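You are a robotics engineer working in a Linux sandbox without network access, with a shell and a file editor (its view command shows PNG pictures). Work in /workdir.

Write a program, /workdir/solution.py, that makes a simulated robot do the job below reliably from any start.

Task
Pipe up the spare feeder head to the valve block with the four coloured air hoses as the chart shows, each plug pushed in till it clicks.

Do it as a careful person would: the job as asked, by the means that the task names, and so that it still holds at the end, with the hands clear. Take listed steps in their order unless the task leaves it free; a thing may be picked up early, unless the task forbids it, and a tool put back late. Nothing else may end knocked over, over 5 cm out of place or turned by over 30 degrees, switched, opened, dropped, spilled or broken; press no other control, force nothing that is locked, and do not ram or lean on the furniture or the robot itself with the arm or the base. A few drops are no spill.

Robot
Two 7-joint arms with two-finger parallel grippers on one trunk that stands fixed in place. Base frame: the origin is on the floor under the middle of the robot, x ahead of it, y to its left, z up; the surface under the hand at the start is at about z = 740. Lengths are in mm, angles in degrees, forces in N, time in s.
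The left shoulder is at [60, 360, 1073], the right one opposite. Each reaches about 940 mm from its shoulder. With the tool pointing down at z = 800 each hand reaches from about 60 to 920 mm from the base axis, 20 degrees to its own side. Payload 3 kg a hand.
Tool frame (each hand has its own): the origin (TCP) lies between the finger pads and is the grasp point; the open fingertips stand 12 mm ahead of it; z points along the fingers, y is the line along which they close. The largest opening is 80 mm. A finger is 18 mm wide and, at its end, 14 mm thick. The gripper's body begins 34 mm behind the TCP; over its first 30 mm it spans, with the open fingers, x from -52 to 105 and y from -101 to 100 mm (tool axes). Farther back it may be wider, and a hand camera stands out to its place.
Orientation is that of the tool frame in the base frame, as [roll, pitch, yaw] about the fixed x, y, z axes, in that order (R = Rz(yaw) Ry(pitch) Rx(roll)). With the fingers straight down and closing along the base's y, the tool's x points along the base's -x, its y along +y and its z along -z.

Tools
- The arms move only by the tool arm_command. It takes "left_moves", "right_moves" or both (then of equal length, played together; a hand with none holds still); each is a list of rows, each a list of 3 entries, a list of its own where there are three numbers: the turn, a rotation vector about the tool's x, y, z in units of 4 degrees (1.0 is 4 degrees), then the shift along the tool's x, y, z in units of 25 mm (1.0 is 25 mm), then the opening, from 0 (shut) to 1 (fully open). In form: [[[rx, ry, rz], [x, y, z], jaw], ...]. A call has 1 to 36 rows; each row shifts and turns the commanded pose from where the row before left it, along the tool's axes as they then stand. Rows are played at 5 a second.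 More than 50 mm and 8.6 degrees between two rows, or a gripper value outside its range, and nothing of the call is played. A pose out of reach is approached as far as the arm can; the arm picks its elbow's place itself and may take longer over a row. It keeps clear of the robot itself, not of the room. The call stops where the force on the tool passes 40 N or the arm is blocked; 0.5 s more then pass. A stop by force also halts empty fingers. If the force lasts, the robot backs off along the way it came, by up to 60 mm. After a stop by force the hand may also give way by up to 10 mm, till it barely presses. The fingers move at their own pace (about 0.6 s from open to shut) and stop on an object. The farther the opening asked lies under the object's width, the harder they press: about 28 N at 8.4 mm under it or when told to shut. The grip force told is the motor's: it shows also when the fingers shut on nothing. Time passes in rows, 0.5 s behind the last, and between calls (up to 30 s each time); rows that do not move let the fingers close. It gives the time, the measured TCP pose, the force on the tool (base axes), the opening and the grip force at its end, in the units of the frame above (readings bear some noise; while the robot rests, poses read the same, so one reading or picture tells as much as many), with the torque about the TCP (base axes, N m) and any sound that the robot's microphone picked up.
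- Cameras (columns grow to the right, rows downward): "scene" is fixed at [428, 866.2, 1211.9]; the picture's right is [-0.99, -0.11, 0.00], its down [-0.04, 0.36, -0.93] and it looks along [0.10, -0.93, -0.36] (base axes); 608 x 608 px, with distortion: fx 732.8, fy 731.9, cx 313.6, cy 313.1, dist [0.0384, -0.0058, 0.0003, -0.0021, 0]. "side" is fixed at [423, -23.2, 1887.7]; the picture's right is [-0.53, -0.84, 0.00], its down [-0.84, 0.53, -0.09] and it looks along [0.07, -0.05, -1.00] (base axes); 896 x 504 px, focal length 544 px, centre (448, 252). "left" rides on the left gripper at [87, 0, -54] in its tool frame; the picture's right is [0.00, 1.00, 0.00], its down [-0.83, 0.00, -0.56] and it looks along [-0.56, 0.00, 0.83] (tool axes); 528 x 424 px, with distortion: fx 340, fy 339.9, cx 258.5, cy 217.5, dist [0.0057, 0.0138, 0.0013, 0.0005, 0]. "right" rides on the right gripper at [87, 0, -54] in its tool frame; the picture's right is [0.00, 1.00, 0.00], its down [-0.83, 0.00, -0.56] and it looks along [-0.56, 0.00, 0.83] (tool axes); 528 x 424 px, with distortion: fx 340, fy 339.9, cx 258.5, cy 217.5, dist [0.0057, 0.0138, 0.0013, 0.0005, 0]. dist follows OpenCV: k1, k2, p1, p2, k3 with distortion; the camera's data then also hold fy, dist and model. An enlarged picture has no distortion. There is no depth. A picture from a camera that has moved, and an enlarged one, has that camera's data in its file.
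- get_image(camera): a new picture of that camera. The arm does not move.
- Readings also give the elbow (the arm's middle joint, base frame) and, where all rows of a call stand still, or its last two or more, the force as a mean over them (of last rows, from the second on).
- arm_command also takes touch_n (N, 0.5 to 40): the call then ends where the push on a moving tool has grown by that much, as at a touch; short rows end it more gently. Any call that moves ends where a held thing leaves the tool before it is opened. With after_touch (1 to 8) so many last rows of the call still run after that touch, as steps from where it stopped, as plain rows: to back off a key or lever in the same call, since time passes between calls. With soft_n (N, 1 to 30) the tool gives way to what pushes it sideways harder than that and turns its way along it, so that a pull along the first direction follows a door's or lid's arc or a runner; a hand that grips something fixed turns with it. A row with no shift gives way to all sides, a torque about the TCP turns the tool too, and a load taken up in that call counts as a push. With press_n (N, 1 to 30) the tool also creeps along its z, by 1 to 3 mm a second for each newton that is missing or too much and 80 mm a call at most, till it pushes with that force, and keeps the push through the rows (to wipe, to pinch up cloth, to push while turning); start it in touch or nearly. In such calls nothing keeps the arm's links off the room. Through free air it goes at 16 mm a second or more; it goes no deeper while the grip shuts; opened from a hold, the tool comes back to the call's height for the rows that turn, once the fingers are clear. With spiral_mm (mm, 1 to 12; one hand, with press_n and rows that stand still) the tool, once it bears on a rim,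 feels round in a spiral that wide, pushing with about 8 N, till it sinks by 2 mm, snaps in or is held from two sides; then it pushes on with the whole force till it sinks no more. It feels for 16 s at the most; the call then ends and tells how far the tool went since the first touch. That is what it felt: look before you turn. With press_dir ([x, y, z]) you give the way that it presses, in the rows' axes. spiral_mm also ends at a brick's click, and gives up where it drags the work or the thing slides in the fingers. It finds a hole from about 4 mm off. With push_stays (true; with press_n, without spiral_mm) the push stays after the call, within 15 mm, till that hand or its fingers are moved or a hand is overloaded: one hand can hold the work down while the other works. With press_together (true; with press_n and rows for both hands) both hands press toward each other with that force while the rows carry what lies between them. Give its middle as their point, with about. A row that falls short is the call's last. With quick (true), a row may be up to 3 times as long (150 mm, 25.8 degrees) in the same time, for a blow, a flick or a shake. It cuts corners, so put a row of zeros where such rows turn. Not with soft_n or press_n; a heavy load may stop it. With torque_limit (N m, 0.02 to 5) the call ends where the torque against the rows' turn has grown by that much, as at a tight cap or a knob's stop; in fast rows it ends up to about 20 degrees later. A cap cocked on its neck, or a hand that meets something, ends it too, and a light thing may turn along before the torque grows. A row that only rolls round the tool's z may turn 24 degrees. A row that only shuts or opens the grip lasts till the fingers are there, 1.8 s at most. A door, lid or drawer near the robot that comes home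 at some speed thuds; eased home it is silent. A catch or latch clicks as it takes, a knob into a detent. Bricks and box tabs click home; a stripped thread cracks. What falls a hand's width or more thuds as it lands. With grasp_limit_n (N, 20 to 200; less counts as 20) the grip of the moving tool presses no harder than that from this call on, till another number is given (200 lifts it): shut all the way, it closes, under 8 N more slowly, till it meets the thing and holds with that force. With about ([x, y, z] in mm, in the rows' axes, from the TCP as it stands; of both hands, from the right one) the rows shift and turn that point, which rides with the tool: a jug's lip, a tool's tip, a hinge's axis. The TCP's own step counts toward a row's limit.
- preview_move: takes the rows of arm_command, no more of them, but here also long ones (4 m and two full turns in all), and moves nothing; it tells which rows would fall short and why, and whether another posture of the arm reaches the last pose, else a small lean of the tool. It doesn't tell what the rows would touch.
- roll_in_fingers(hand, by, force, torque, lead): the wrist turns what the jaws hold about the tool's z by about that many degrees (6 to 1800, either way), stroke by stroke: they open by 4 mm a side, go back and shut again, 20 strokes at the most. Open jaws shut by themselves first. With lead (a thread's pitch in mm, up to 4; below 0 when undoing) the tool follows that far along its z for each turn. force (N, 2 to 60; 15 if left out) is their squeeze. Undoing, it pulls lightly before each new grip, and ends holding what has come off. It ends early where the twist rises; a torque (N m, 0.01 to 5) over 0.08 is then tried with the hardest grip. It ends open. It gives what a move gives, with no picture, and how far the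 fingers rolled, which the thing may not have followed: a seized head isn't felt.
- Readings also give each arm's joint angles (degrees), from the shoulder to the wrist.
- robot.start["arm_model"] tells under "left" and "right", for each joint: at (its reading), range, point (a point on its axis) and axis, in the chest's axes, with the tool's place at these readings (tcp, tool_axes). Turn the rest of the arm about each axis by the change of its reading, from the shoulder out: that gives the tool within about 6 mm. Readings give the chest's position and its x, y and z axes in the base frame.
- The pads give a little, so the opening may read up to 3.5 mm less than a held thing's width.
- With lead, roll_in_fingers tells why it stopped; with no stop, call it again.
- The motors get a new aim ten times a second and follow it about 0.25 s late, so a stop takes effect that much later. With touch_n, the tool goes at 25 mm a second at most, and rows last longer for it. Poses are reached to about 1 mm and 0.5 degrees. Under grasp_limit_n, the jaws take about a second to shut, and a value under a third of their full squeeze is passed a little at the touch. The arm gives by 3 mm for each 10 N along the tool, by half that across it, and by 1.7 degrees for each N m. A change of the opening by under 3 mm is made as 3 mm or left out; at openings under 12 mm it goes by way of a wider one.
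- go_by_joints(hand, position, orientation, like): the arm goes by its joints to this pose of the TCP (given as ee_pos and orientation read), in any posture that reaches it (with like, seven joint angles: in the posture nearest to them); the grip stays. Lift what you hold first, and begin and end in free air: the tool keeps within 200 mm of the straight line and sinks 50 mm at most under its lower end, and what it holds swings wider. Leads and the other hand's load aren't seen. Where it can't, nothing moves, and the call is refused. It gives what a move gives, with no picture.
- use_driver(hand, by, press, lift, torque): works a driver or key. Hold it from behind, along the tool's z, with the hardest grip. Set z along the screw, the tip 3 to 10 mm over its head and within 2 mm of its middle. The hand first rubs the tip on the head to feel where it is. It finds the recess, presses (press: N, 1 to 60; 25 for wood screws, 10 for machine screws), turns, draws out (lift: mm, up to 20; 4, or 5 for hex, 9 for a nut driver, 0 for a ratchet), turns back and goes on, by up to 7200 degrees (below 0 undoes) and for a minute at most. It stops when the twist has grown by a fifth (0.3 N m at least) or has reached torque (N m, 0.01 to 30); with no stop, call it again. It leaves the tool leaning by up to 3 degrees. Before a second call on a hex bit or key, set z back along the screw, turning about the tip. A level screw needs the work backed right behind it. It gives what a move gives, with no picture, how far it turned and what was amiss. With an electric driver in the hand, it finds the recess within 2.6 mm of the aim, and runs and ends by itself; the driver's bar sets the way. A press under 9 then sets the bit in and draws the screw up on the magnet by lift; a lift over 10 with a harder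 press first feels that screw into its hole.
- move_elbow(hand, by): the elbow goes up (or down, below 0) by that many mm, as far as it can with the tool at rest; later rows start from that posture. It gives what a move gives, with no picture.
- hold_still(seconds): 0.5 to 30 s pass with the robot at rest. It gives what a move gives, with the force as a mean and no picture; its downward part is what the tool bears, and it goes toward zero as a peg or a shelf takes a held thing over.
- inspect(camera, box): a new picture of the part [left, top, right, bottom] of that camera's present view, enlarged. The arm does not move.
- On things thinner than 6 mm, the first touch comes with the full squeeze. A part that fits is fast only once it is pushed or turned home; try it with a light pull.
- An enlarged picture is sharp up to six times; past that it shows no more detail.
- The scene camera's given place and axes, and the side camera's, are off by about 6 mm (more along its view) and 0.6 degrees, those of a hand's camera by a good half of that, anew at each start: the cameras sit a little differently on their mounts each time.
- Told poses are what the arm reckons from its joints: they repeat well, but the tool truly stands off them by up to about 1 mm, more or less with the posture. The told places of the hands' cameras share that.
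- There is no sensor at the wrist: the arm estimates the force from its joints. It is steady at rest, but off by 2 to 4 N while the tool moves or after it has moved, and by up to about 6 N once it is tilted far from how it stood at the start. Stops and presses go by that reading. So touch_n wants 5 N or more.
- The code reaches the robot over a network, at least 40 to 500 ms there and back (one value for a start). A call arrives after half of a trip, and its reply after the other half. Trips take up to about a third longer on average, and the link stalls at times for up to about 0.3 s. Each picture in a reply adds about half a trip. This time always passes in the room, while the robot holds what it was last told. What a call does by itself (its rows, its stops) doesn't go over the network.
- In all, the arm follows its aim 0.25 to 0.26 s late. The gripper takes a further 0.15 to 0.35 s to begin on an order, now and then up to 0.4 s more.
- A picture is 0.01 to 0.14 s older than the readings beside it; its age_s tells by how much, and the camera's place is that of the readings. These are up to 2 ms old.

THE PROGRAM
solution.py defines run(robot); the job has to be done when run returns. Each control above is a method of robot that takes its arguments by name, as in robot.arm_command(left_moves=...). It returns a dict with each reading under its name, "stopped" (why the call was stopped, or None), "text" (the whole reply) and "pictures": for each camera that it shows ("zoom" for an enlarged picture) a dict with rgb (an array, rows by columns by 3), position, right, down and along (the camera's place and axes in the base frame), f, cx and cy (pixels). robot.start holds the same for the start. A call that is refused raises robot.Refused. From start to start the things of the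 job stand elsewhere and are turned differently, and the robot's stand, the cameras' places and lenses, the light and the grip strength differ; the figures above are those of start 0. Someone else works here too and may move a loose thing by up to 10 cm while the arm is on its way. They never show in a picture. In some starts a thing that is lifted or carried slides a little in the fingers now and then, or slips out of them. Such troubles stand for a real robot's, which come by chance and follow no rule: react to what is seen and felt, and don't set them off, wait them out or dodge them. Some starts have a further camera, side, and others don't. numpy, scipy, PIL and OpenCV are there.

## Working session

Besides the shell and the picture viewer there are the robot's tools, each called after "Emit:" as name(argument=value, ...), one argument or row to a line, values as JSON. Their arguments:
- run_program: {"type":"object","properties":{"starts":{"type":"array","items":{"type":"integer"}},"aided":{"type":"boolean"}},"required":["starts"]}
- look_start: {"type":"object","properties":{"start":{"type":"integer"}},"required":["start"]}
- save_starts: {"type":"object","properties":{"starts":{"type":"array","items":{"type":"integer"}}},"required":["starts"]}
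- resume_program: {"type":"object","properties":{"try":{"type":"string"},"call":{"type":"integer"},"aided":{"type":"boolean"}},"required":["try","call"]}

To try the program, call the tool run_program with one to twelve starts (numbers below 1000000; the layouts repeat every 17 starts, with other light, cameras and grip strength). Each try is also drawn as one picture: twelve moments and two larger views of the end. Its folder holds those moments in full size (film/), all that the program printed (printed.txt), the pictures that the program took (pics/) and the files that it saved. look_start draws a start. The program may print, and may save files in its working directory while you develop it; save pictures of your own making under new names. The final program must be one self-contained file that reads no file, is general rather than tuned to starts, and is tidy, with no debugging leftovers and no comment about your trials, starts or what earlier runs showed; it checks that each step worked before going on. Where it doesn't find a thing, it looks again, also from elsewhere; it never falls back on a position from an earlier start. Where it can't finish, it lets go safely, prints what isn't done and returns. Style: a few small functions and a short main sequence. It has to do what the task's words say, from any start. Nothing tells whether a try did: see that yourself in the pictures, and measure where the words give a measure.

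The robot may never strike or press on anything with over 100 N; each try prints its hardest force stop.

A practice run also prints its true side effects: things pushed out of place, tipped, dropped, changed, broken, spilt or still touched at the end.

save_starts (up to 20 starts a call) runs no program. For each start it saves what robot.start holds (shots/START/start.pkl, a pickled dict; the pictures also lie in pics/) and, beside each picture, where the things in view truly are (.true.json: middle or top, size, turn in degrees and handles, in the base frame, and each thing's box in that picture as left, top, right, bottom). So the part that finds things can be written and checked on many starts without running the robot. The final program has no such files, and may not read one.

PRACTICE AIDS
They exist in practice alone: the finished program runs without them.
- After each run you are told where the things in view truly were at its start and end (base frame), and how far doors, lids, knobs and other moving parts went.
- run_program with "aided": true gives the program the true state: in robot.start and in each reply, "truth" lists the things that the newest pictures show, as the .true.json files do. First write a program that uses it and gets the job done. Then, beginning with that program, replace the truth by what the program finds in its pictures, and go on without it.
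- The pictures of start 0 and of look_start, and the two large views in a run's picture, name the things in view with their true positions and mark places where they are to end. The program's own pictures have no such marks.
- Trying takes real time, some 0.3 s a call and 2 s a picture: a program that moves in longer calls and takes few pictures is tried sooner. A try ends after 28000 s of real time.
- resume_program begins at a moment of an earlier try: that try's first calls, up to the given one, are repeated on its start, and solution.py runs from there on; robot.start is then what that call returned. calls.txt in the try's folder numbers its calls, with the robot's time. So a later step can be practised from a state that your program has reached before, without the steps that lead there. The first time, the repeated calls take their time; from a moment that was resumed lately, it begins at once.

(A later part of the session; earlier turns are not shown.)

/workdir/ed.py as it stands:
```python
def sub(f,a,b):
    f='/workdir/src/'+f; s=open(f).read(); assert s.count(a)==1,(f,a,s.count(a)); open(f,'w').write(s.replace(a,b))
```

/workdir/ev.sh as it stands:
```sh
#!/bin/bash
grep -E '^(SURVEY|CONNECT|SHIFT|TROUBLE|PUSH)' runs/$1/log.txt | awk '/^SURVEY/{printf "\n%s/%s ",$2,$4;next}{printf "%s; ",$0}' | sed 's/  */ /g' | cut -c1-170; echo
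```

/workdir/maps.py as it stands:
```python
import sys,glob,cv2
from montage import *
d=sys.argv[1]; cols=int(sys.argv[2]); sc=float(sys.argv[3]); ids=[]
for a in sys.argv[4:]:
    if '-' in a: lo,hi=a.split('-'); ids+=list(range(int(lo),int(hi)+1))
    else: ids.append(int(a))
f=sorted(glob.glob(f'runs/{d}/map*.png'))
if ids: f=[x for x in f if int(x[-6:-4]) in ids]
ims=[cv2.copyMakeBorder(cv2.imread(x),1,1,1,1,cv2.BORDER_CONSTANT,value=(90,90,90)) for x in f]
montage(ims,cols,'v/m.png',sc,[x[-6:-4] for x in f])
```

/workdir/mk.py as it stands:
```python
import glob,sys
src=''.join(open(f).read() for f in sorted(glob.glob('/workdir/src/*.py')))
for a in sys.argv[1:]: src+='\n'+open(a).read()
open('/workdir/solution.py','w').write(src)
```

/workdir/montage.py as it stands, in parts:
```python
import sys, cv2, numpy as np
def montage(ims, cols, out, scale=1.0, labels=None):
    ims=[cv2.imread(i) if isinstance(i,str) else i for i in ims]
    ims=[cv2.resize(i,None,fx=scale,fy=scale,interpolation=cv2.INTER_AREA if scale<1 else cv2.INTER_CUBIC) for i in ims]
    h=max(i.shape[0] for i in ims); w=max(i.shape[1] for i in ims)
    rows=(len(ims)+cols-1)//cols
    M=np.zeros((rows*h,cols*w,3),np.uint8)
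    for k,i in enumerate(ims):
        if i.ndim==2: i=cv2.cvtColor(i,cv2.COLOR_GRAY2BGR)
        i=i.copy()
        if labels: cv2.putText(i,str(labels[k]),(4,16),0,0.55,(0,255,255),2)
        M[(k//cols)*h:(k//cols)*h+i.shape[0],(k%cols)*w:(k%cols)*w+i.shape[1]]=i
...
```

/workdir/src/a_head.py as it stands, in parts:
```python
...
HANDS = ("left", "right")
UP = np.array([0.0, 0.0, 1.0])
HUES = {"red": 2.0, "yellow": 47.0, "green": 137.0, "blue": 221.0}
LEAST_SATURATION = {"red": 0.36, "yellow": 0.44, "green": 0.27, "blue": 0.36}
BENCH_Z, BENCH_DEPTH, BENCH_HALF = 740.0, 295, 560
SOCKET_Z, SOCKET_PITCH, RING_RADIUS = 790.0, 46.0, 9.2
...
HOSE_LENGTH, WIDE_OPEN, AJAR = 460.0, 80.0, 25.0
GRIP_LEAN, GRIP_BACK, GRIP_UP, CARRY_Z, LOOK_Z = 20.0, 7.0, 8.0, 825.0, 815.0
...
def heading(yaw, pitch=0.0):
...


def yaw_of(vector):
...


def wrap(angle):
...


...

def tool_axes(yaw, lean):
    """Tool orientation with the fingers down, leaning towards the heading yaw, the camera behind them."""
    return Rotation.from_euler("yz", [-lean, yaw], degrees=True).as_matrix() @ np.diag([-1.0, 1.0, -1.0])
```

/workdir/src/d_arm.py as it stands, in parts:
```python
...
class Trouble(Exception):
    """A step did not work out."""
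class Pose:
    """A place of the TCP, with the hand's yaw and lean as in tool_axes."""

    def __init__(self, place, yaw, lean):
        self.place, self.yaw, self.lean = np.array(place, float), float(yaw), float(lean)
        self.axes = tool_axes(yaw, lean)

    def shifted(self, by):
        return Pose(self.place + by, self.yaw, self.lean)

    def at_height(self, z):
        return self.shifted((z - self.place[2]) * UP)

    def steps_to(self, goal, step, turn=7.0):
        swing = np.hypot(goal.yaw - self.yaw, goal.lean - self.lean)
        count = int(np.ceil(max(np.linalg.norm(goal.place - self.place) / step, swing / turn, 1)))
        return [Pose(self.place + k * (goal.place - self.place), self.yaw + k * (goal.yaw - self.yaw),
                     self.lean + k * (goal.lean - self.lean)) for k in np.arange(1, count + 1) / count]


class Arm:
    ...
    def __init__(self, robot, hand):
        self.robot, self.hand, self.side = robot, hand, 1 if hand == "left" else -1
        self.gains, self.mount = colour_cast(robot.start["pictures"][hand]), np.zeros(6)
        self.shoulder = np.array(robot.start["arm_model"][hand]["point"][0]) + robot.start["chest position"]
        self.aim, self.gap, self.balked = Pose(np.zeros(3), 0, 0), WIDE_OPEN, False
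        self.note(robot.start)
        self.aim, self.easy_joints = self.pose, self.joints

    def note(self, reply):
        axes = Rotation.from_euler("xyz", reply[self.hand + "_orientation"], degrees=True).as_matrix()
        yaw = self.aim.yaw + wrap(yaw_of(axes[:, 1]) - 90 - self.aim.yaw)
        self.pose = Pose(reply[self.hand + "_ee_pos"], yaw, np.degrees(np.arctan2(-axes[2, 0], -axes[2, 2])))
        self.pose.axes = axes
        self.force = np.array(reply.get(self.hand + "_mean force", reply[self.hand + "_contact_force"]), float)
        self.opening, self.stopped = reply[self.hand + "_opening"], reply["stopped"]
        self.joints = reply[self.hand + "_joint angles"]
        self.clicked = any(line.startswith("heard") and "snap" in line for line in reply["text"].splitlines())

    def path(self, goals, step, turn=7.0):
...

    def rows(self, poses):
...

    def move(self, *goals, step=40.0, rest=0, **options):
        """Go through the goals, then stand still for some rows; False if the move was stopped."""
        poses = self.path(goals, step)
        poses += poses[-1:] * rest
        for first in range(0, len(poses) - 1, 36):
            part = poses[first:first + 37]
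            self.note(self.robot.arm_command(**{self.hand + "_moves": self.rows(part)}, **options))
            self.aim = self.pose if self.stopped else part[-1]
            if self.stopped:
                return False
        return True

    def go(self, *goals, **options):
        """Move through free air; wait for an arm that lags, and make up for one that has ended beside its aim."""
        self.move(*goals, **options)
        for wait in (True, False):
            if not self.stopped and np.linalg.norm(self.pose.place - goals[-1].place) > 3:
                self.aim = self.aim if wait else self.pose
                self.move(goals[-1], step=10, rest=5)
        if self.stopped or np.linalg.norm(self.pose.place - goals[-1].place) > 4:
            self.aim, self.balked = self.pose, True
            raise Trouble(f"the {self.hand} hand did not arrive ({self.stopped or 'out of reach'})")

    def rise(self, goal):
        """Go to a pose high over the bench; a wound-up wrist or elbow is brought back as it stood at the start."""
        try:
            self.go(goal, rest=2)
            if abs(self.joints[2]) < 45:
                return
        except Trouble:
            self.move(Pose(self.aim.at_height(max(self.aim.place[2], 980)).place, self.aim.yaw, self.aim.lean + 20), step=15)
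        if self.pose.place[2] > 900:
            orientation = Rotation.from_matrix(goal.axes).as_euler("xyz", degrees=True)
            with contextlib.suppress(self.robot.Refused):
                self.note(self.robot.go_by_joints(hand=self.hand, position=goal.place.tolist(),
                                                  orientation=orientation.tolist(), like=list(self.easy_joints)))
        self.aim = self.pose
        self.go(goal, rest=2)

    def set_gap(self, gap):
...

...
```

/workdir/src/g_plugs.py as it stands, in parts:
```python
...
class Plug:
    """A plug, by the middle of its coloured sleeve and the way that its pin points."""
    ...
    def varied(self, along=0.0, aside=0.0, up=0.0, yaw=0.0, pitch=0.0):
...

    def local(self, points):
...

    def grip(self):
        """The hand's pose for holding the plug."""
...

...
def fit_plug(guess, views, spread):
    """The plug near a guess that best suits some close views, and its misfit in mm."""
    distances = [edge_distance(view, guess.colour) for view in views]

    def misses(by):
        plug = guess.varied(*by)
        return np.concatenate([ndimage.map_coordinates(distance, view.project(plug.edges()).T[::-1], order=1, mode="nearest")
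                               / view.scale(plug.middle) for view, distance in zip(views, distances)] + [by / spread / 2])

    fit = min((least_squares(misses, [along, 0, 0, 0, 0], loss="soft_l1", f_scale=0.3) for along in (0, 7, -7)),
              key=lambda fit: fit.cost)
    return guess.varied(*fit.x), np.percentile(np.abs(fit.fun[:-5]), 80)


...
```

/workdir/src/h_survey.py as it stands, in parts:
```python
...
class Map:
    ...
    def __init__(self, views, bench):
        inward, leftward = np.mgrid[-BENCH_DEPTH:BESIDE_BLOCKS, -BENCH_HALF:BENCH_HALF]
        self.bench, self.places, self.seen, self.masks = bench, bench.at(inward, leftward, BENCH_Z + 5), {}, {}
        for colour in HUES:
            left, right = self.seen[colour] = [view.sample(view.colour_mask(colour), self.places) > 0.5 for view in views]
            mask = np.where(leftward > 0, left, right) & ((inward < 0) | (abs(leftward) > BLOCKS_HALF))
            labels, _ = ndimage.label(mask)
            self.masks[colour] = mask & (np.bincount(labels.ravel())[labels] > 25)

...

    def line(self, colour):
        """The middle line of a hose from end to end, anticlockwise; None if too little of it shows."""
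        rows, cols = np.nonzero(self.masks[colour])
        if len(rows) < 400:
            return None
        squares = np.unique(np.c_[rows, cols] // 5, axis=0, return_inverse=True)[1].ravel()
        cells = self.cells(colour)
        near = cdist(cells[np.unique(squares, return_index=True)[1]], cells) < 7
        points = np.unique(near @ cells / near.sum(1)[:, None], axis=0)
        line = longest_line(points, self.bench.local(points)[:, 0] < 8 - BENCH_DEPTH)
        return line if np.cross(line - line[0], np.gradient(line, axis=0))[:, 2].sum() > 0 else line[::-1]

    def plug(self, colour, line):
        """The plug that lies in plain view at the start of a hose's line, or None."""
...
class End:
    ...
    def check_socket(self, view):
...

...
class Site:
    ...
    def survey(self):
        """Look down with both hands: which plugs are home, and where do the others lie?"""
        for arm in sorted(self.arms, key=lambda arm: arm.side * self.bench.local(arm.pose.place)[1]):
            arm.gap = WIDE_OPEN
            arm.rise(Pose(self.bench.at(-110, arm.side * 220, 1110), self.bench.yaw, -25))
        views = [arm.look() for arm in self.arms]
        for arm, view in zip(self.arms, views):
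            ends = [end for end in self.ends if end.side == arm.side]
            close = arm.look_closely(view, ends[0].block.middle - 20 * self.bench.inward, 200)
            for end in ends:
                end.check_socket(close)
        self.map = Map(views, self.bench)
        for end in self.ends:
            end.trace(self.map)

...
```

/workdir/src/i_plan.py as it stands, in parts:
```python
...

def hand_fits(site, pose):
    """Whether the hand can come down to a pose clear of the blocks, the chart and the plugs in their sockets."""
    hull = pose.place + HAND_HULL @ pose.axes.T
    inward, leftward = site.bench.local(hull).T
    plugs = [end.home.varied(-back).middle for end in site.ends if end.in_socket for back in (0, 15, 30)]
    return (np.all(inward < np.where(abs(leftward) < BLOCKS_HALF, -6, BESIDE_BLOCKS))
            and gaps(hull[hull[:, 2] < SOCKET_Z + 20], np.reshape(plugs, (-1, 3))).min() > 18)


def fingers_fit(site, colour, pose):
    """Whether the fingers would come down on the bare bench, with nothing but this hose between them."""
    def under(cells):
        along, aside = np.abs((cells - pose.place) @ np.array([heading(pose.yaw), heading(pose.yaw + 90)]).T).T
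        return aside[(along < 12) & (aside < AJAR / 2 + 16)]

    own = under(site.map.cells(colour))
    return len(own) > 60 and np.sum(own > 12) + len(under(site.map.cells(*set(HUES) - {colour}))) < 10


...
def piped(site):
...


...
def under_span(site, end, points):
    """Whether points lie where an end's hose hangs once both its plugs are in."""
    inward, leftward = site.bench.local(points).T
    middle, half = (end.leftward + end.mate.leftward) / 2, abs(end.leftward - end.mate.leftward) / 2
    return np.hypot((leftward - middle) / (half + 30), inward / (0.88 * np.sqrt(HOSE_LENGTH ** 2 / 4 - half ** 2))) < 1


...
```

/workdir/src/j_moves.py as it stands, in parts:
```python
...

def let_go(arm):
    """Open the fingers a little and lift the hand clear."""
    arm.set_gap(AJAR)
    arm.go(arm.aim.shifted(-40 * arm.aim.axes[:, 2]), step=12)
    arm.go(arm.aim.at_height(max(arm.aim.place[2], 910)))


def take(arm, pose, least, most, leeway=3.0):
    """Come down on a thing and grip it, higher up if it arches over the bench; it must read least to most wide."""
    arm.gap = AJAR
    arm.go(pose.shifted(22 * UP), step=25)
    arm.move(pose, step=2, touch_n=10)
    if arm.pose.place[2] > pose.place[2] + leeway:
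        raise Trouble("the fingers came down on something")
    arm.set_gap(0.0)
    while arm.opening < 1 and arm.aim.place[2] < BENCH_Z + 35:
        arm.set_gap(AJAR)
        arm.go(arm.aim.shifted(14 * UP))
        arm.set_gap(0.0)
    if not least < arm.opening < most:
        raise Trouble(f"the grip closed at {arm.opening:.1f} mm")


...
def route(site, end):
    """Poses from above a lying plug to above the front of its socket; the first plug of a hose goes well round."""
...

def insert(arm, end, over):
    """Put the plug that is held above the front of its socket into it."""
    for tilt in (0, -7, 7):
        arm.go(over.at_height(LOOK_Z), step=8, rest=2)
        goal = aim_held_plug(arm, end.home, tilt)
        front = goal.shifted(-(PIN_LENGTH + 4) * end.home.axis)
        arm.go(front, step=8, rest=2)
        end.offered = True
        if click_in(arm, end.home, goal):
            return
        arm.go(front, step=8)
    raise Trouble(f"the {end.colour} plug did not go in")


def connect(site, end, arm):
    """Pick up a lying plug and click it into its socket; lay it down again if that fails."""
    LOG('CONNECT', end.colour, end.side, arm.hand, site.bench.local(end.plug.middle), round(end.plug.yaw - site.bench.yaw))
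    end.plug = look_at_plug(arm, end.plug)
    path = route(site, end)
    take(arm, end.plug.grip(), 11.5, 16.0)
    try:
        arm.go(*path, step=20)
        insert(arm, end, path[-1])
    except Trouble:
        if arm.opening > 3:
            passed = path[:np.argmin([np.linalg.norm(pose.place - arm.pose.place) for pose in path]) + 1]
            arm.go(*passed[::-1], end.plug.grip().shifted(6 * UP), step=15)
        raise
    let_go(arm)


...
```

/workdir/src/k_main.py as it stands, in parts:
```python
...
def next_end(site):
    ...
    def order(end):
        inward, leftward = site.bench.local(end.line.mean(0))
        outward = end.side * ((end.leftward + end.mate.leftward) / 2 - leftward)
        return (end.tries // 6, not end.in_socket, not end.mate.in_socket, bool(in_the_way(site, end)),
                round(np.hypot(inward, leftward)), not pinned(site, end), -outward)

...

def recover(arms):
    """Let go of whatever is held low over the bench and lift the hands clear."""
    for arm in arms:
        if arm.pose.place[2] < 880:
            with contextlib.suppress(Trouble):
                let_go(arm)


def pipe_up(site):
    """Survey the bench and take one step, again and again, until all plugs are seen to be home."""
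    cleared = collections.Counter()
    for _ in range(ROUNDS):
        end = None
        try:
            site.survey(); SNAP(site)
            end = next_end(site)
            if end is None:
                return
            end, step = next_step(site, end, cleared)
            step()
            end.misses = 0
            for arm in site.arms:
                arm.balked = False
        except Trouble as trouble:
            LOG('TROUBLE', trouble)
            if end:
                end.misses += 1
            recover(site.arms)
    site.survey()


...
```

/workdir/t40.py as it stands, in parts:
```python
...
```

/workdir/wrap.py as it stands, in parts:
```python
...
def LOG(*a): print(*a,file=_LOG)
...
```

```bash
cd /workdir && cp -r src /tmp/src_024 && cp -r src src_024_backup && python3 - <<'E'
from ed import sub
sub('g_plugs.py','''    fit = min((least_squares(misses, [along, 0, 0, 0, 0], loss="soft_l1", f_scale=0.3) for along in (0, 7, -7)),
              key=lambda fit: fit.cost)
''','''    starts = [[along, 0, up, 0, pitch] for along in (0, 7, -7) for up, pitch in ((0, 0), (5, -15))]
    fit = min((least_squares(misses, start, loss="soft_l1", f_scale=0.3) for start in starts), key=lambda fit: fit.cost)
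''')
# poses with roll
sub('a_head.py','''def tool_axes(yaw, lean):
    """Tool orientation with the fingers down, leaning towards the heading yaw, the camera behind them."""
    return Rotation.from_euler("yz", [-lean, yaw], degrees=True).as_matrix() @ np.diag([-1.0, 1.0, -1.0])

''','')
sub('a_head.py','''UP = np.array([0.0, 0.0, 1.0])
''','''UP, FINGERS_DOWN = np.array([0.0, 0.0, 1.0]), np.diag([-1.0, 1.0, -1.0])
''')
sub('d_arm.py','''    """A place of the TCP, with the hand's yaw and lean as in tool_axes."""

    def __init__(self, place, yaw, lean):
        self.place, self.yaw, self.lean = np.array(place, float), float(yaw), float(lean)
        self.axes = tool_axes(yaw, lean)
''','''    """A place of the TCP; the fingers point down and lean towards the heading yaw, with the camera behind them."""

    def __init__(self, place, yaw, lean, roll=0.0):
        self.place, self.yaw, self.lean = np.array(place, float), float(yaw), float(lean)
        self.angles = np.array([yaw, lean, roll], float)
        self.axes = Rotation.from_euler("xyz", [roll, -lean, yaw], degrees=True).as_matrix() @ FINGERS_DOWN
''')
sub('d_arm.py','''        swing = np.hypot(goal.yaw - self.yaw, goal.lean - self.lean)
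        count = int(np.ceil(max(np.linalg.norm(goal.place - self.place) / step, swing / turn, 1)))
        return [Pose(self.place + k * (goal.place - self.place), self.yaw + k * (goal.yaw - self.yaw),
                     self.lean + k * (goal.lean - self.lean)) for k in np.arange(1, count + 1) / count]
''','''        way, swing = goal.place - self.place, goal.angles - self.angles
        count = int(np.ceil(max(np.linalg.norm(way) / step, (np.hypot(*swing[:2]) + abs(swing[2])) / turn, 1)))
        return [Pose(self.place + k * way, *(self.angles + k * swing)) for k in np.arange(1, count + 1) / count]
''')
sub('d_arm.py','''        yaw = self.aim.yaw + wrap(yaw_of(axes[:, 1]) - 90 - self.aim.yaw)
        self.pose = Pose(reply[self.hand + "_ee_pos"], yaw, np.degrees(np.arctan2(-axes[2, 0], -axes[2, 2])))
        self.pose.axes = axes
''','''        roll, pitch, yaw = Rotation.from_matrix(axes @ FINGERS_DOWN).as_euler("xyz", degrees=True)
        self.pose = Pose(reply[self.hand + "_ee_pos"], self.aim.yaw + wrap(yaw - self.aim.yaw), -pitch, roll)
''')
sub('d_arm.py','''        self.aim, self.gap, self.balked = Pose(np.zeros(3), 0, 0), WIDE_OPEN, False
''','''        self.aim, self.gap = Pose(np.zeros(3), 0, 0), WIDE_OPEN
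        self.last_grip, self.balked, self.snagged = None, False, False
''')
sub('d_arm.py','''            self.note(self.robot.arm_command(**{self.hand + "_moves": self.rows(part)}, **options))
''','''            try:
                self.note(self.robot.arm_command(**{self.hand + "_moves": self.rows(part)}, **options))
            except self.robot.Refused as refusal:
                raise Trouble(f"a move of the {self.hand} hand was refused") from refusal
''')
sub('d_arm.py','''            self.aim, self.balked = self.pose, True
''','''            self.aim, self.balked, self.snagged = self.pose, True, "force" in (self.stopped or "")
''')
sub('d_arm.py','''        except Trouble:
            self.move(Pose(self.aim''','''        except Trouble:
            if self.snagged:
                raise
            self.move(Pose(self.aim''')
# arches
sub('h_survey.py','''        for colour in HUES:
            left, right''','''        self.origins = np.array([view.origin for view in views])
        for colour in HUES:
            left, right''')
sub('h_survey.py','''    def line(self, colour):
''','''    def arches(self, *colours):
        """Where piped hoses truly are: they sag from the sockets' height, and so show beside their place."""
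        cells = self.cells(*colours)
        inward, leftward = self.bench.local(cells).T
        rays = self.origins[(leftward < 0.5).astype(int)] - cells
        return cells + rays * (np.interp(inward, [-205, -45], [0, SOCKET_Z - BENCH_Z - 5]) / rays[:, 2])[:, None]

    def line(self, colour):
''')
sub('h_survey.py','''            for end in ends:
                end.check_socket(close)
''','''            for end in ends:
                end.check_socket(close)
            arm.gap = AJAR
''')
sub('i_plan.py','''def hand_fits(site, pose):
    """Whether the hand can come down to a pose clear of the blocks, the chart and the plugs in their sockets."""
''','''def under_fingers(pose, cells, reach=12):
    """How far from the middle between the fingers those cells lie that are under or between them."""
    along, aside = np.abs((cells - pose.place) @ np.array([heading(pose.yaw), heading(pose.yaw + 90)]).T).T
    return aside[(along < reach) & (aside < AJAR / 2 + 16)]


def hand_fits(site, pose):
    """Whether the hand can come down to a pose clear of the blocks, the chart and the plugs and hoses in place."""
''')
sub('i_plan.py','''np.reshape(plugs, (-1, 3))).min() > 18)
''','''np.reshape(plugs, (-1, 3))).min() > 18
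            and len(under_fingers(pose, site.map.arches(*piped(site)), 16)) < 10)
''')
sub('i_plan.py','''    def under(cells):
        along, aside = np.abs((cells - pose.place) @ np.array([heading(pose.yaw), heading(pose.yaw + 90)]).T).T
        return aside[(along < 12) & (aside < AJAR / 2 + 16)]

    own = under(site.map.cells(colour))
    return len(own) > 60 and np.sum(own > 12) + len(under(site.map.cells(*set(HUES) - {colour}))) < 10
''','''    own = under_fingers(pose, site.map.cells(colour))
    others = under_fingers(pose, site.map.cells(*set(HUES) - piped(site) - {colour}))
    return len(own) > 60 and np.sum(own > 12) + len(others) < 10
''')
sub('i_plan.py','''    return np.hypot((leftward - middle) / (half + 30), inward / (0.88 * np.sqrt(HOSE_LENGTH ** 2 / 4 - half ** 2))) < 1
''','''    depth = 0.88 * np.sqrt(HOSE_LENGTH ** 2 / 4 - half ** 2)
    return np.linalg.norm([(leftward - middle) / (half + 30), inward / depth], 3, axis=0) < 1
''')
sub('j_moves.py','''def let_go(arm):
    """Open the fingers a little and lift the hand clear."""
    arm.set_gap(AJAR)
''','''def let_go(arm, gap=AJAR):
    """Open the fingers and lift the hand clear."""
    arm.set_gap(gap)
''')
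sub('j_moves.py','''    arm.gap = AJAR
    arm.go(pose.shifted(22''','''    arm.last_grip = pose
    arm.go(pose.shifted(22''')
sub('j_moves.py','''def insert(arm, end, over):''','''def way_back(path, place):
    """The poses of a path that a hand at this place has passed, last first."""
    places = np.array([pose.place for pose in path])
    away = np.linalg.norm(places - place, axis=1)
    return path[np.argmin(away[:-1] + away[1:] - np.linalg.norm(np.diff(places, axis=0), axis=1))::-1]


def insert(arm, end, over):''')
sub('j_moves.py','''            passed = path[:np.argmin([np.linalg.norm(pose.place - arm.pose.place) for pose in path]) + 1]
            arm.go(*passed[::-1], end.plug.grip().shifted(6 * UP), step=15)
''','''            arm.go(*way_back([arm.last_grip.shifted(6 * UP)] + path, arm.pose.place), step=15)
''')
sub('k_main.py','''def recover(arms):
    """Let go of whatever is held low over the bench and lift the hands clear."""
    for arm in arms:
        if arm.pose.place[2] < 880:
            with contextlib.suppress(Trouble):
                let_go(arm)
''','''def recover(arm):
    """Let go and lift the hand clear; a hose that has caught on a finger is shed where the hand last came down."""
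    snagged, arm.snagged = arm.snagged, False
    with contextlib.suppress(Trouble):
        if snagged and arm.last_grip:
            arm.move(arm.last_grip.at_height(CARRY_Z), arm.last_grip.shifted(20 * UP), step=12)
            let_go(arm, WIDE_OPEN)
        elif arm.pose.place[2] < 880:
            let_go(arm)
''')
sub('k_main.py','''            recover(site.arms)
''','''            for arm in site.arms:
                recover(arm)
''')
sub('k_main.py','end.tries // 6','end.tries // 10')
E
python3 t40.py; cat mkres.py resume.py inject.py
```

```text
[470.1 -15.6 750.1] 89.43788700644704 -12.717596868412063 0.21032161213571707
import sys,pickle,os,numpy as np
c=pickle.load(open(f'/workdir/runs/{sys.argv[1]}/cal.pkl','rb'))
open('/workdir/resume.py','w').write(f'''
def _run(robot):
    global ROUNDS
    ROUNDS={sys.argv[2]}
    robot.start.setdefault('arm_model',dict(left=dict(point=[[60,360,0]]),right=dict(point=[[60,-360,0]])))
    robot.start.setdefault('chest position',[0,0,1073])
    robot.start['pictures']={{h:robot.get_image(camera=h)['pictures'][h] for h in HANDS}}
    arms=[Arm(robot,h) for h in HANDS]
    for a,m,g in zip(arms,{[m.tolist() for m in c['mounts']]},{[g.tolist() for g in c['gains']]}): a.mount,a.gains,a.easy_joints=np.array(m),np.array(g),[0,0,0,115,0,70,0]
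    site=Site(arms,[Block(*b) for b in {[(b[0].tolist(),float(b[1])) for b in c['blocks']]}],{{'red': (0, 1), 'yellow': (2, 3), 'green': (3, 2), 'blue': (1, 0)}})
    for e in site.ends: e.offered=True
    pipe_up(site); print(sum(e.done for e in site.ends),'done')
''')
os.system('cd /workdir && python3 mk.py wrap.py resume.py')

def _run(robot):
    global ROUNDS
    ROUNDS=16
    robot.start.setdefault('arm_model',dict(left=dict(point=[[60,360,0]]),right=dict(point=[[60,-360,0]])))
    robot.start.setdefault('chest position',[0,0,1073])
    robot.start['pictures']={h:robot.get_image(camera=h)['pictures'][h] for h in HANDS}
    arms=[Arm(robot,h) for h in HANDS]
    for a,m,g in zip(arms,[[0.9576330733953995, -1.2324934068756834, 2.4814089849728536, -0.0840725694133722, 0.11993881603332317, -0.03426939607064175], [-1.095460952956214, -0.09393164544647659, -5.309472851443387, 0.23558075254148972, -0.009688237510300016, -0.07655964680598398]],[[0.9714285714285714, 1.0178571428571428, 1.0092592592592593], [0.9910714285714286, 1.0152439024390245, 0.9922178988326847]]): a.mount,a.gains,a.easy_joints=np.array(m),np.array(g),[0,0,0,115,0,70,0]
    site=Site(arms,[Block(*b) for b in [([682.1858227944313, 92.07750450681253, 790.3083837438624], -3.978773851769872), ([664.5466296840176, -159.38740482932963, 790.2605099668228], -3.998523134706634)]],{'red': (0, 1), 'yellow': (2, 3), 'green': (3, 2), 'blue': (1, 0)})
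    for e in site.ends: e.offered=True
    pipe_up(site); print(sum(e.done for e in site.ends),'done')

# ======== development: let go of a carried plug now and then, to exercise the recovery
_go=Arm.go; _st=dict(rng=None,left=3)
def _go2(self,*goals,**k):
    if _st['rng'] is None: _st['rng']=np.random.default_rng(int(self.robot.start['pictures']['left']['rgb'].sum()))
    r=_st['rng']
    if len(goals)==4 and k.get('step')==20 and _st['left'] and r.random()<0.35:
        _st['left']-=1
        poses=self.path(goals,20); n=int(r.uniform(0.3,1.0)*(len(poses)-1))+1
        self.move(*poses[1:n+1],step=21)
        self.gap=20.0; self.move(rest=2); self.gap=0.0; self.move(rest=2)
        LOG('TROUBLE-INJECTED drop at',n,'of',len(poses)-1)
        raise Trouble('injected')
    return _go(self,*goals,**k)
Arm.go=_go2
```

```bash
cd /workdir && python3 - <<'E'
from ed import sub
sub('k_main.py','''    snagged, arm.snagged = arm.snagged, False
    with contextlib.suppress(Trouble):
        if snagged and arm.last_grip:
            arm.move(arm.last_grip.at_height(CARRY_Z), arm.last_grip.shifted(20 * UP), step=12)
            let_go(arm, WIDE_OPEN)
        elif arm.pose.place[2] < 880:
            let_go(arm)
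''','''    with contextlib.suppress(Trouble):
        if arm.pose.place[2] < 880 and not arm.snagged:
            let_go(arm)
    with contextlib.suppress(Trouble):
        if arm.snagged and arm.last_grip:
            arm.move(arm.last_grip.at_height(CARRY_Z), arm.last_grip.shifted(20 * UP), step=12)
            let_go(arm, WIDE_OPEN)
''')
sub('d_arm.py','''        try:
            self.go(goal, rest=2)
''','''        self.snagged = False
        try:
            self.go(goal, rest=2)
''')
E
cat > shed.py <<'E'

_pipe_up=pipe_up
def pipe_up(site):
    arm=site.arms[1]; arm.gap=0.0; arm.last_grip=arm.pose
    end=[e for e in site.ends if e.colour=='red' and e.side==1][0]
    end.plug=Plug('red',arm.pose.place,arm.pose.yaw).varied(GRIP_BACK,up=-GRIP_UP)
    path=route(site,end)
    try:
        try: arm.go(*path,step=20); LOG('NO SNAG'); raise Trouble('x')
        except Trouble:
            arm.go(*way_back([arm.last_grip.shifted(6 * UP)] + path, arm.pose.place), step=15); raise
    except Trouble as t:
        LOG('TROUBLE',t); recover(arm)
    _pipe_up(site)
E
python3 mkres.py 024_start32 16 && python3 mk.py wrap.py resume.py shed.py
```

```text
(no output)
```

Emit:
resume_program(
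  try="024_start32",
  call=156,
)

```text
start 32: the program ran to its end; ended at 545 s after 234 calls; force stops 2, the hardest at 61 N; side effects: none; picture: runs/025_start32/film.png
truly, at the start (base frame, mm): red air hose middle [473.0, -77.0, 743.0]; red hose plug middle [593.0, -63.0, 747.0], turned -105.0 degrees; red hose plug middle [570.0, -150.0, 747.0], turned -105.0 degrees; blue air hose middle [467.0, 279.0, 743.0]; blue hose plug middle [553.0, 363.0, 747.0], turned -67.0 degrees; blue hose plug middle [588.0, 280.0, 747.0], turned -67.0 degrees; yellow air hose middle [354.0, -9.0, 740.0]; yellow hose plug middle [457.0, 54.0, 747.0], turned -79.0 degrees; yellow hose plug middle [471.0, -34.0, 748.0], turned -80.0 degrees; green air hose middle [629.0, -305.0, 743.0]; green hose plug middle [750.0, -296.0, 747.0], turned -108.0 degrees; green hose plug middle [722.0, -382.0, 747.0], turned -108.0 degrees; hose chart middle [903.0, 118.0, 913.0], turned -79.0 degrees
truly, at the end (base frame, mm): red air hose middle [561.0, 55.0, 777.0]; red hose plug middle [607.0, 221.0, 790.0], turned -76.0 degrees; red hose plug middle [674.0, -69.0, 790.0], turned -77.0 degrees; blue air hose middle [550.0, 50.0, 768.0]; blue hose plug middle [617.0, 176.0, 790.0], turned -77.0 degrees; blue hose plug middle [663.0, -25.0, 790.0], turned -76.0 degrees; yellow air hose middle [581.0, -32.0, 778.0]; yellow hose plug middle [628.0, 132.0, 790.0], turned -76.0 degrees; yellow hose plug middle [695.0, -158.0, 790.0], turned -77.0 degrees; green air hose middle [560.0, -36.0, 776.0]; green hose plug middle [638.0, 87.0, 790.0], turned -77.0 degrees; green hose plug middle [685.0, -114.0, 790.0], turned -76.0 degrees
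8 done
```

```bash
cd /workdir && head -22 runs/025_start32/log.txt | cut -c1-250; ./ev.sh 025_start32; python3 mkres.py 024_start49 16 && python3 mk.py wrap.py resume.py shed.py
```

```text
# 1 get_image left
# 2 get_image right
# 3 217.2 r 27  [582.7, -57.8, 813.3] [-179.9, 19.5, 166.4] F [9.6, 5.8, -7.8] o 14.0 J [61, 34, -28, 124, 1, 13, 52] ['stops so far: 1, the hardest at 61 N', 'stopped in row 7 (right hand): the force on the tool passed its limit at 61 N (the reading
# 4 218.6 r 4  [587.3, -59.8, 762.0] [179.8, 20.3, 166.2] F [-0.3, 0.7, 1.1] o 14.0 J [58, 42, -25, 121, 2, 7, 52] ['stops so far: 1, the hardest at 61 N']
TROUBLE the right hand did not arrive (stopped in row 7 (right hand): the force on the tool passed its limit at 61 N (the readings are from after the stop); the commanded pose is now the measured one)
# 5 221.4 r 11  [587.5, -59.9, 776.3] [179.8, 20.3, 165.8] F [0.6, -0.3, 0.5] o 14.0 J [59, 40, -26, 122, 2, 8, 52] ['stops so far: 1, the hardest at 61 N']
# 6 222.9 r 2  [587.5, -59.9, 776.2] [179.8, 20.3, 165.8] F [0.8, -0.4, 0.5] o 79.4 J [59, 40, -26, 122, 2, 8, 52] ['stops so far: 1, the hardest at 61 N']
# 7 224.3 r 4  [573.7, -57.1, 813.5] [179.8, 20.3, 165.8] F [-0.4, -0.7, -0.2] o 79.4 J [64, 34, -30, 126, 1, 11, 53] ['stops so far: 1, the hardest at 61 N']
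# 8 225.5 r 3  [573.2, -57.2, 911.3] [179.8, 20.3, 165.8] F [0.7, 0.1, -0.4] o 79.4 J [71, 21, -39, 128, -6, 22, 55] ['stops so far: 1, the hardest at 61 N']
# 9 228.2 r 10  [599.7, -206.8, 1111.2] [-179.9, -24.6, -167.1] F [-0.9, -1.1, 0.8] o 79.4 J [42, 20, -32, 86, 9, 101, -4] ['stops so far: 1, the hardest at 61 N']
# 10 229.9 r 6  [599.8, -206.8, 1111.1] [-179.9, -24.6, -167.1] F [-0.9, -1.2, 1.0] o 79.4 J [42, 20, -32, 86, 9, 101, -4] ['stops so far: 1, the hardest at 61 N']
# 11 231.7 r 6  [603.2, -205.0, 1109.9] [179.7, -24.9, -166.4] F [-0.6, -1.4, 1.3] o 79.4 J [42, 21, -32, 85, 10, 102, -5] ['stops so far: 1, the hardest at 61 N']
# 12 234.1 l 9  [502.6, 222.5, 1109.6] [180.0, -25.0, -166.9] F [-0.7, 0.6, -1.2] o 79.8 J [-1, -2, 14, 113, 11, 92, 24] ['stops so far: 1, the hardest at 61 N']
# 13 get_image left
# 14 get_image right
# 15 inspect left
   socket red -3.0 0.0
   socket yellow -3.0 0.0
   socket green -3.0 0.0
   socket blue -0.8 1.0
# 16 inspect right
   socket red -3.0 0.0
TROUBLE the right hand did not arrive (stopped in row 7 (right hand): the force on the tool passed its limit at 61 N (the readings are from after the stop); the commanded
0/2 SHIFT red 1 left lean 0 [-158.6 -34.6] -39 -> [-203.4 -46.3] -39; 
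1/2 CONNECT red 1 right [-128.1 -92.5] -27; 
2/3 CONNECT red -1 right [-219.7 -41.6] -80; 
3/4 CONNECT yellow 1 left [-204.5 32.2] 30; 
4/5 CONNECT yellow -1 left [-202.7 -125.7] -89; 
5/6 SHIFT green 1 right lean 0 [-108.4 -261.5] -2 -> [-232. -262.7] -2; 
6/6 SHIFT green 1 right lean 0 [-105.2 -260.5] -4 -> [-228.7 -263.8] -4; 
7/6 CONNECT green 1 right [ -93.8 -305.4] -14; 
8/7 CONNECT green -1 left [-187.3 -158.5] -83; 
9/8 
```

Emit:
resume_program(
  try="024_start49",
  call=154,
)

```text
start 49: the program ran to its end; ended at 729 s after 266 calls; force stops 1, the hardest at 60 N; side effects: none; picture: runs/026_start49/film.png
truly, at the start (base frame, mm): red air hose middle [473.0, -77.0, 743.0]; red hose plug middle [593.0, -63.0, 747.0], turned -105.0 degrees; red hose plug middle [570.0, -149.0, 747.0], turned -105.0 degrees; blue air hose middle [467.0, 279.0, 743.0]; blue hose plug middle [553.0, 364.0, 747.0], turned -67.0 degrees; blue hose plug middle [587.0, 281.0, 747.0], turned -67.0 degrees; yellow air hose middle [354.0, -9.0, 740.0]; yellow hose plug middle [457.0, 55.0, 747.0], turned -79.0 degrees; yellow hose plug middle [471.0, -34.0, 748.0], turned -80.0 degrees; green air hose middle [629.0, -305.0, 743.0]; green hose plug middle [750.0, -296.0, 747.0], turned -108.0 degrees; green hose plug middle [722.0, -382.0, 747.0], turned -108.0 degrees; hose chart middle [903.0, 119.0, 913.0], turned -79.0 degrees
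truly, at the end (base frame, mm): red air hose middle [561.0, 57.0, 778.0]; red hose plug middle [607.0, 221.0, 790.0], turned -76.0 degrees; red hose plug middle [674.0, -68.0, 790.0], turned -77.0 degrees; blue air hose middle [545.0, 49.0, 768.0]; blue hose plug middle [617.0, 176.0, 790.0], turned -76.0 degrees; blue hose plug middle [663.0, -24.0, 790.0], turned -77.0 degrees; yellow air hose middle [580.0, -31.0, 778.0]; yellow hose plug middle [628.0, 132.0, 790.0], turned -76.0 degrees; yellow hose plug middle [695.0, -158.0, 790.0], turned -78.0 degrees; green air hose middle [560.0, -37.0, 777.0]; green hose plug middle [638.0, 87.0, 790.0], turned -76.0 degrees; green hose plug middle [685.0, -113.0, 790.0], turned -77.0 degrees
8 done
```

```bash
cd /workdir && ./ev.sh 026_start49; grep -n "stops so far: 2" -B6 -m1 runs/025_start32/log.txt | cut -c1-300; grep -n "stops so far: 2" -A4 -m1 runs/025_start32/log.txt | cut -c1-200;python3 maps.py 025_start32 2 0.65 0-9
```

```text
TROUBLE the right hand did not arrive (stopped in row 22 (right hand): the force on the tool passed its limit at 60 N (the readings are from after the stop); the commande
0/2 SHIFT red 1 left lean 0 [-190.5 21. ] -21 -> [-280. 40.3] -21; 
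1/2 SHIFT yellow 1 left lean 20 [-215.9 34.6] 38 -> [-226.6 86.7] 19; 
2/2 SHIFT red 1 left lean 0 [-191.3 -5.5] -28 -> [-244.1 -10.1] -28; 
3/2 CONNECT red 1 right [-216.9 -18.1] -25; 
4/3 CONNECT red -1 right [-204.4 -23.9] -72; 
5/4 CONNECT yellow -1 left [-217. -159.9] -36; 
6/5 CONNECT yellow 1 right [-213.4 20.8] 88; 
7/6 SHIFT green 1 right lean 0 [-104.7 -261.7] -4 -> [-228.6 -264.2] -4; 
8/6 CONNECT green 1 right [ -91.9 -301. ] -13; 
9/7 CONNECT green -1 left [-186.4 -157.8] -77; 
10/8 

211-SURVEY 5 done 6
212-# 145 413.5 l 9  [354.8, 453.7, 1110.1] [179.8, -9.9, -166.6] F [1.2, -0.2, -1.1] o 25.2 J [33, -52, -39, 145, -26, 90, 24] ['stops so far: 1, the hardest at 61 N']
213-SHIFT green 1 right lean 0 [-108.4 -261.5] -2 -> [-232.  -262.7] -2
214-# 147 415.6 r 6  [615.2, -246.6, 899.8] [-179.9, 0.2, -168.6] F [0.1, -1.5, 0.7] o 24.8 J [12, 17, 0, 124, 0, 39, 0] ['stops so far: 1, the hardest at 61 N']
215-# 148 417.3 r 6  [616.0, -246.1, 774.2] [-179.9, 0.2, -168.6] F [0.3, -1.3, 0.9] o 24.8 J [11, 33, 0, 122, 0, 25, 0] ['stops so far: 1, the hardest at 61 N']
216-# 149 420.1 r 11 {'touch_n': 10} [616.1, -246.0, 752.5] [180.0, 0.2, -168.6] F [-0.5, -1.6, 2.4] o 24.8 J [11, 36, 0, 121, 0, 23, 0] ['stops so far: 1, the hardest at 61 N']
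217:# 150 421.1 r 2  [616.0, -245.8, 752.5] [-180.0, 0.0, -168.6] F [-0.1, -0.8, 0.6] o 7.0 J [11, 36, 0, 121, 0, 23, 0] ['stops so far: 2, the hardest at 61 N', 'stopped in row 1 (right hand): the force on the tool passed its limit at 40 N (the readings are from after the stop); the commanded pose 
217:# 150 421.1 r 2  [616.0, -245.8, 752.5] [-180.0, 0.0, -168.6] F [-0.1, -0.8, 0.6] o 7.0 J [11, 36, 0, 121, 0, 23, 0] ['stops so far: 2, the hardest at 61 N', 'stopped in row 1 (right hand): the fo
218-# 151 427.9 r 31 {'touch_n': 10} [494.8, -275.4, 779.3] [-180.0, 0.1, -168.6] F [0.5, -2.0, 0.3] o 0.0 J [11, 20, 0, 147, 0, 13, 0] ['stops so far: 2, the hardest at 61 N']
219-# 152 429.5 r 5 {'touch_n': 10} [494.9, -275.6, 754.7] [-180.0, 0.0, -168.6] F [-1.3, -0.9, 1.0] o 0.0 J [11, 25, 0, 145, -1, 10, 0] ['stops so far: 2, the hardest at 61 N']
220-# 153 430.9 r 2  [494.8, -275.6, 754.6] [-180.0, 0.0, -168.1] F [-1.3, -1.2, 0.6] o 24.8 J [10, 25, 0, 145, -1, 10, 0] ['stops so far: 2, the hardest at 61 N']
221-# 154 432.2 r 4  [494.5, -276.1, 794.5] [-180.0, 0.0, -168.1] F [-0.8, -1.1, -1.4] o 24.8 J [10, 17, 1, 147, -1, 15, 0] ['stops so far: 2, the hardest at 61 N']
```

View /workdir/v/m.png

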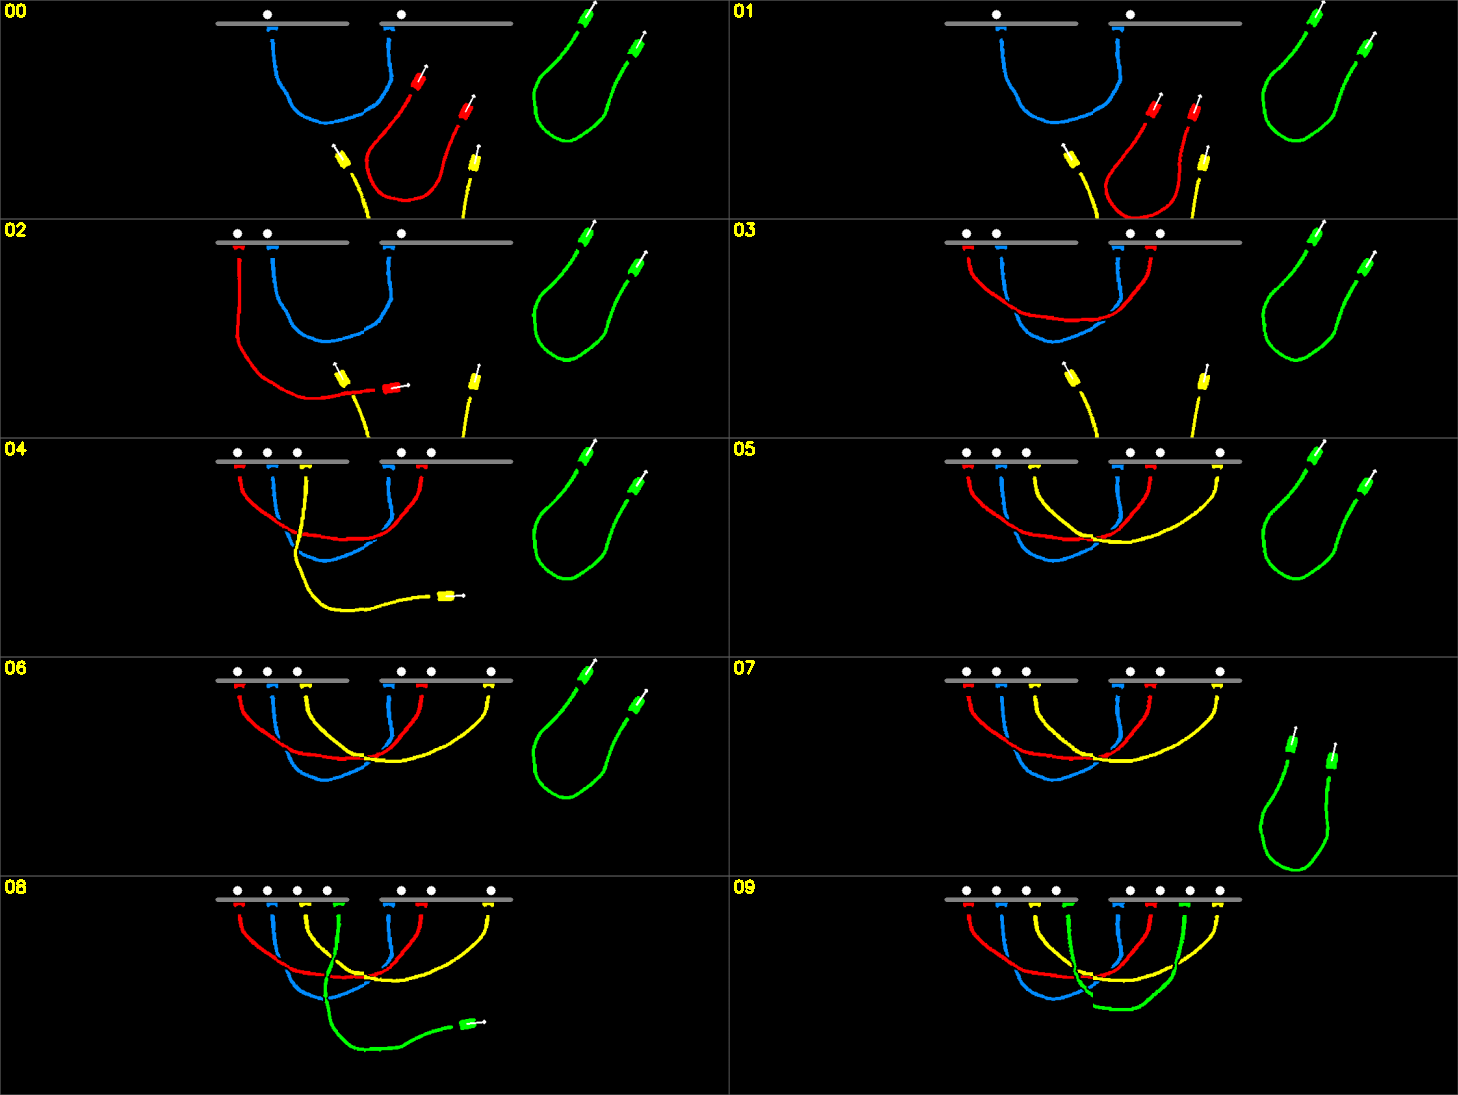

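```bash
cd /workdir && cat > clicks.py <<'E'
import sys,glob,re,collections
gaps=collections.defaultdict(list)
for pat in sys.argv[1:]:
  for f in sorted(glob.glob(f'runs/{pat}_*/log.txt')):
    L=open(f).read().splitlines(); cur=None; cam=None
    for l in L:
        if l.startswith(('CONNECT','PUSH HOME')):
            w=l.replace('PUSH HOME','PUSH').split(); cur=dict(c=w[1],side=int(w[2]),click=False,sp=0,push=0,kind=w[0])
        elif cur and l.startswith('   spiral'): cur['sp']+=1; cur['click']|='True' in l
        elif cur and l.startswith('   push'): cur['push']+=1; cur['click']|='True' in l
        elif 'inspect' in l: cam=1 if 'left' in l else -1
        elif cur and cur['sp'] and l.startswith('   socket '+cur['c']) and cam==cur['side']:
            g=float(l.split()[2]); gaps[cur['click']].append(g)
            if not cur['click'] or g>0.9 or cur['sp']>1 or cur['push']>6: print(f[5:-8],cur,l)
            cur=None
for k,v in gaps.items(): print(k,len(v),sorted(collections.Counter(v).items()))
E
python3 clicks.py 019 020 021 024 025 026
```

```text
019_start15 {'c': 'blue', 'side': 1, 'click': False, 'sp': 1, 'push': 17, 'kind': 'CONNECT'}    socket blue 2.6 1.0
019_start6 {'c': 'yellow', 'side': -1, 'click': True, 'sp': 1, 'push': 17, 'kind': 'CONNECT'}    socket yellow -1.0 1.0
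019_start6 {'c': 'blue', 'side': -1, 'click': False, 'sp': 1, 'push': 17, 'kind': 'CONNECT'}    socket blue 4.0 1.0
024_start49 {'c': 'green', 'side': 1, 'click': False, 'sp': 1, 'push': 17, 'kind': 'CONNECT'}    socket green 4.6 0.99
True 320 [(-2.2, 1), (-2.0, 2), (-1.8, 3), (-1.6, 7), (-1.4, 17), (-1.2, 34), (-1.0, 46), (-0.8, 44), (-0.6, 49), (-0.4, 54), (-0.2, 34), (0.0, 15), (0.2, 6), (0.4, 3), (0.6, 4), (0.8, 1)]
False 3 [(2.6, 1), (4.0, 1), (4.6, 1)]
```

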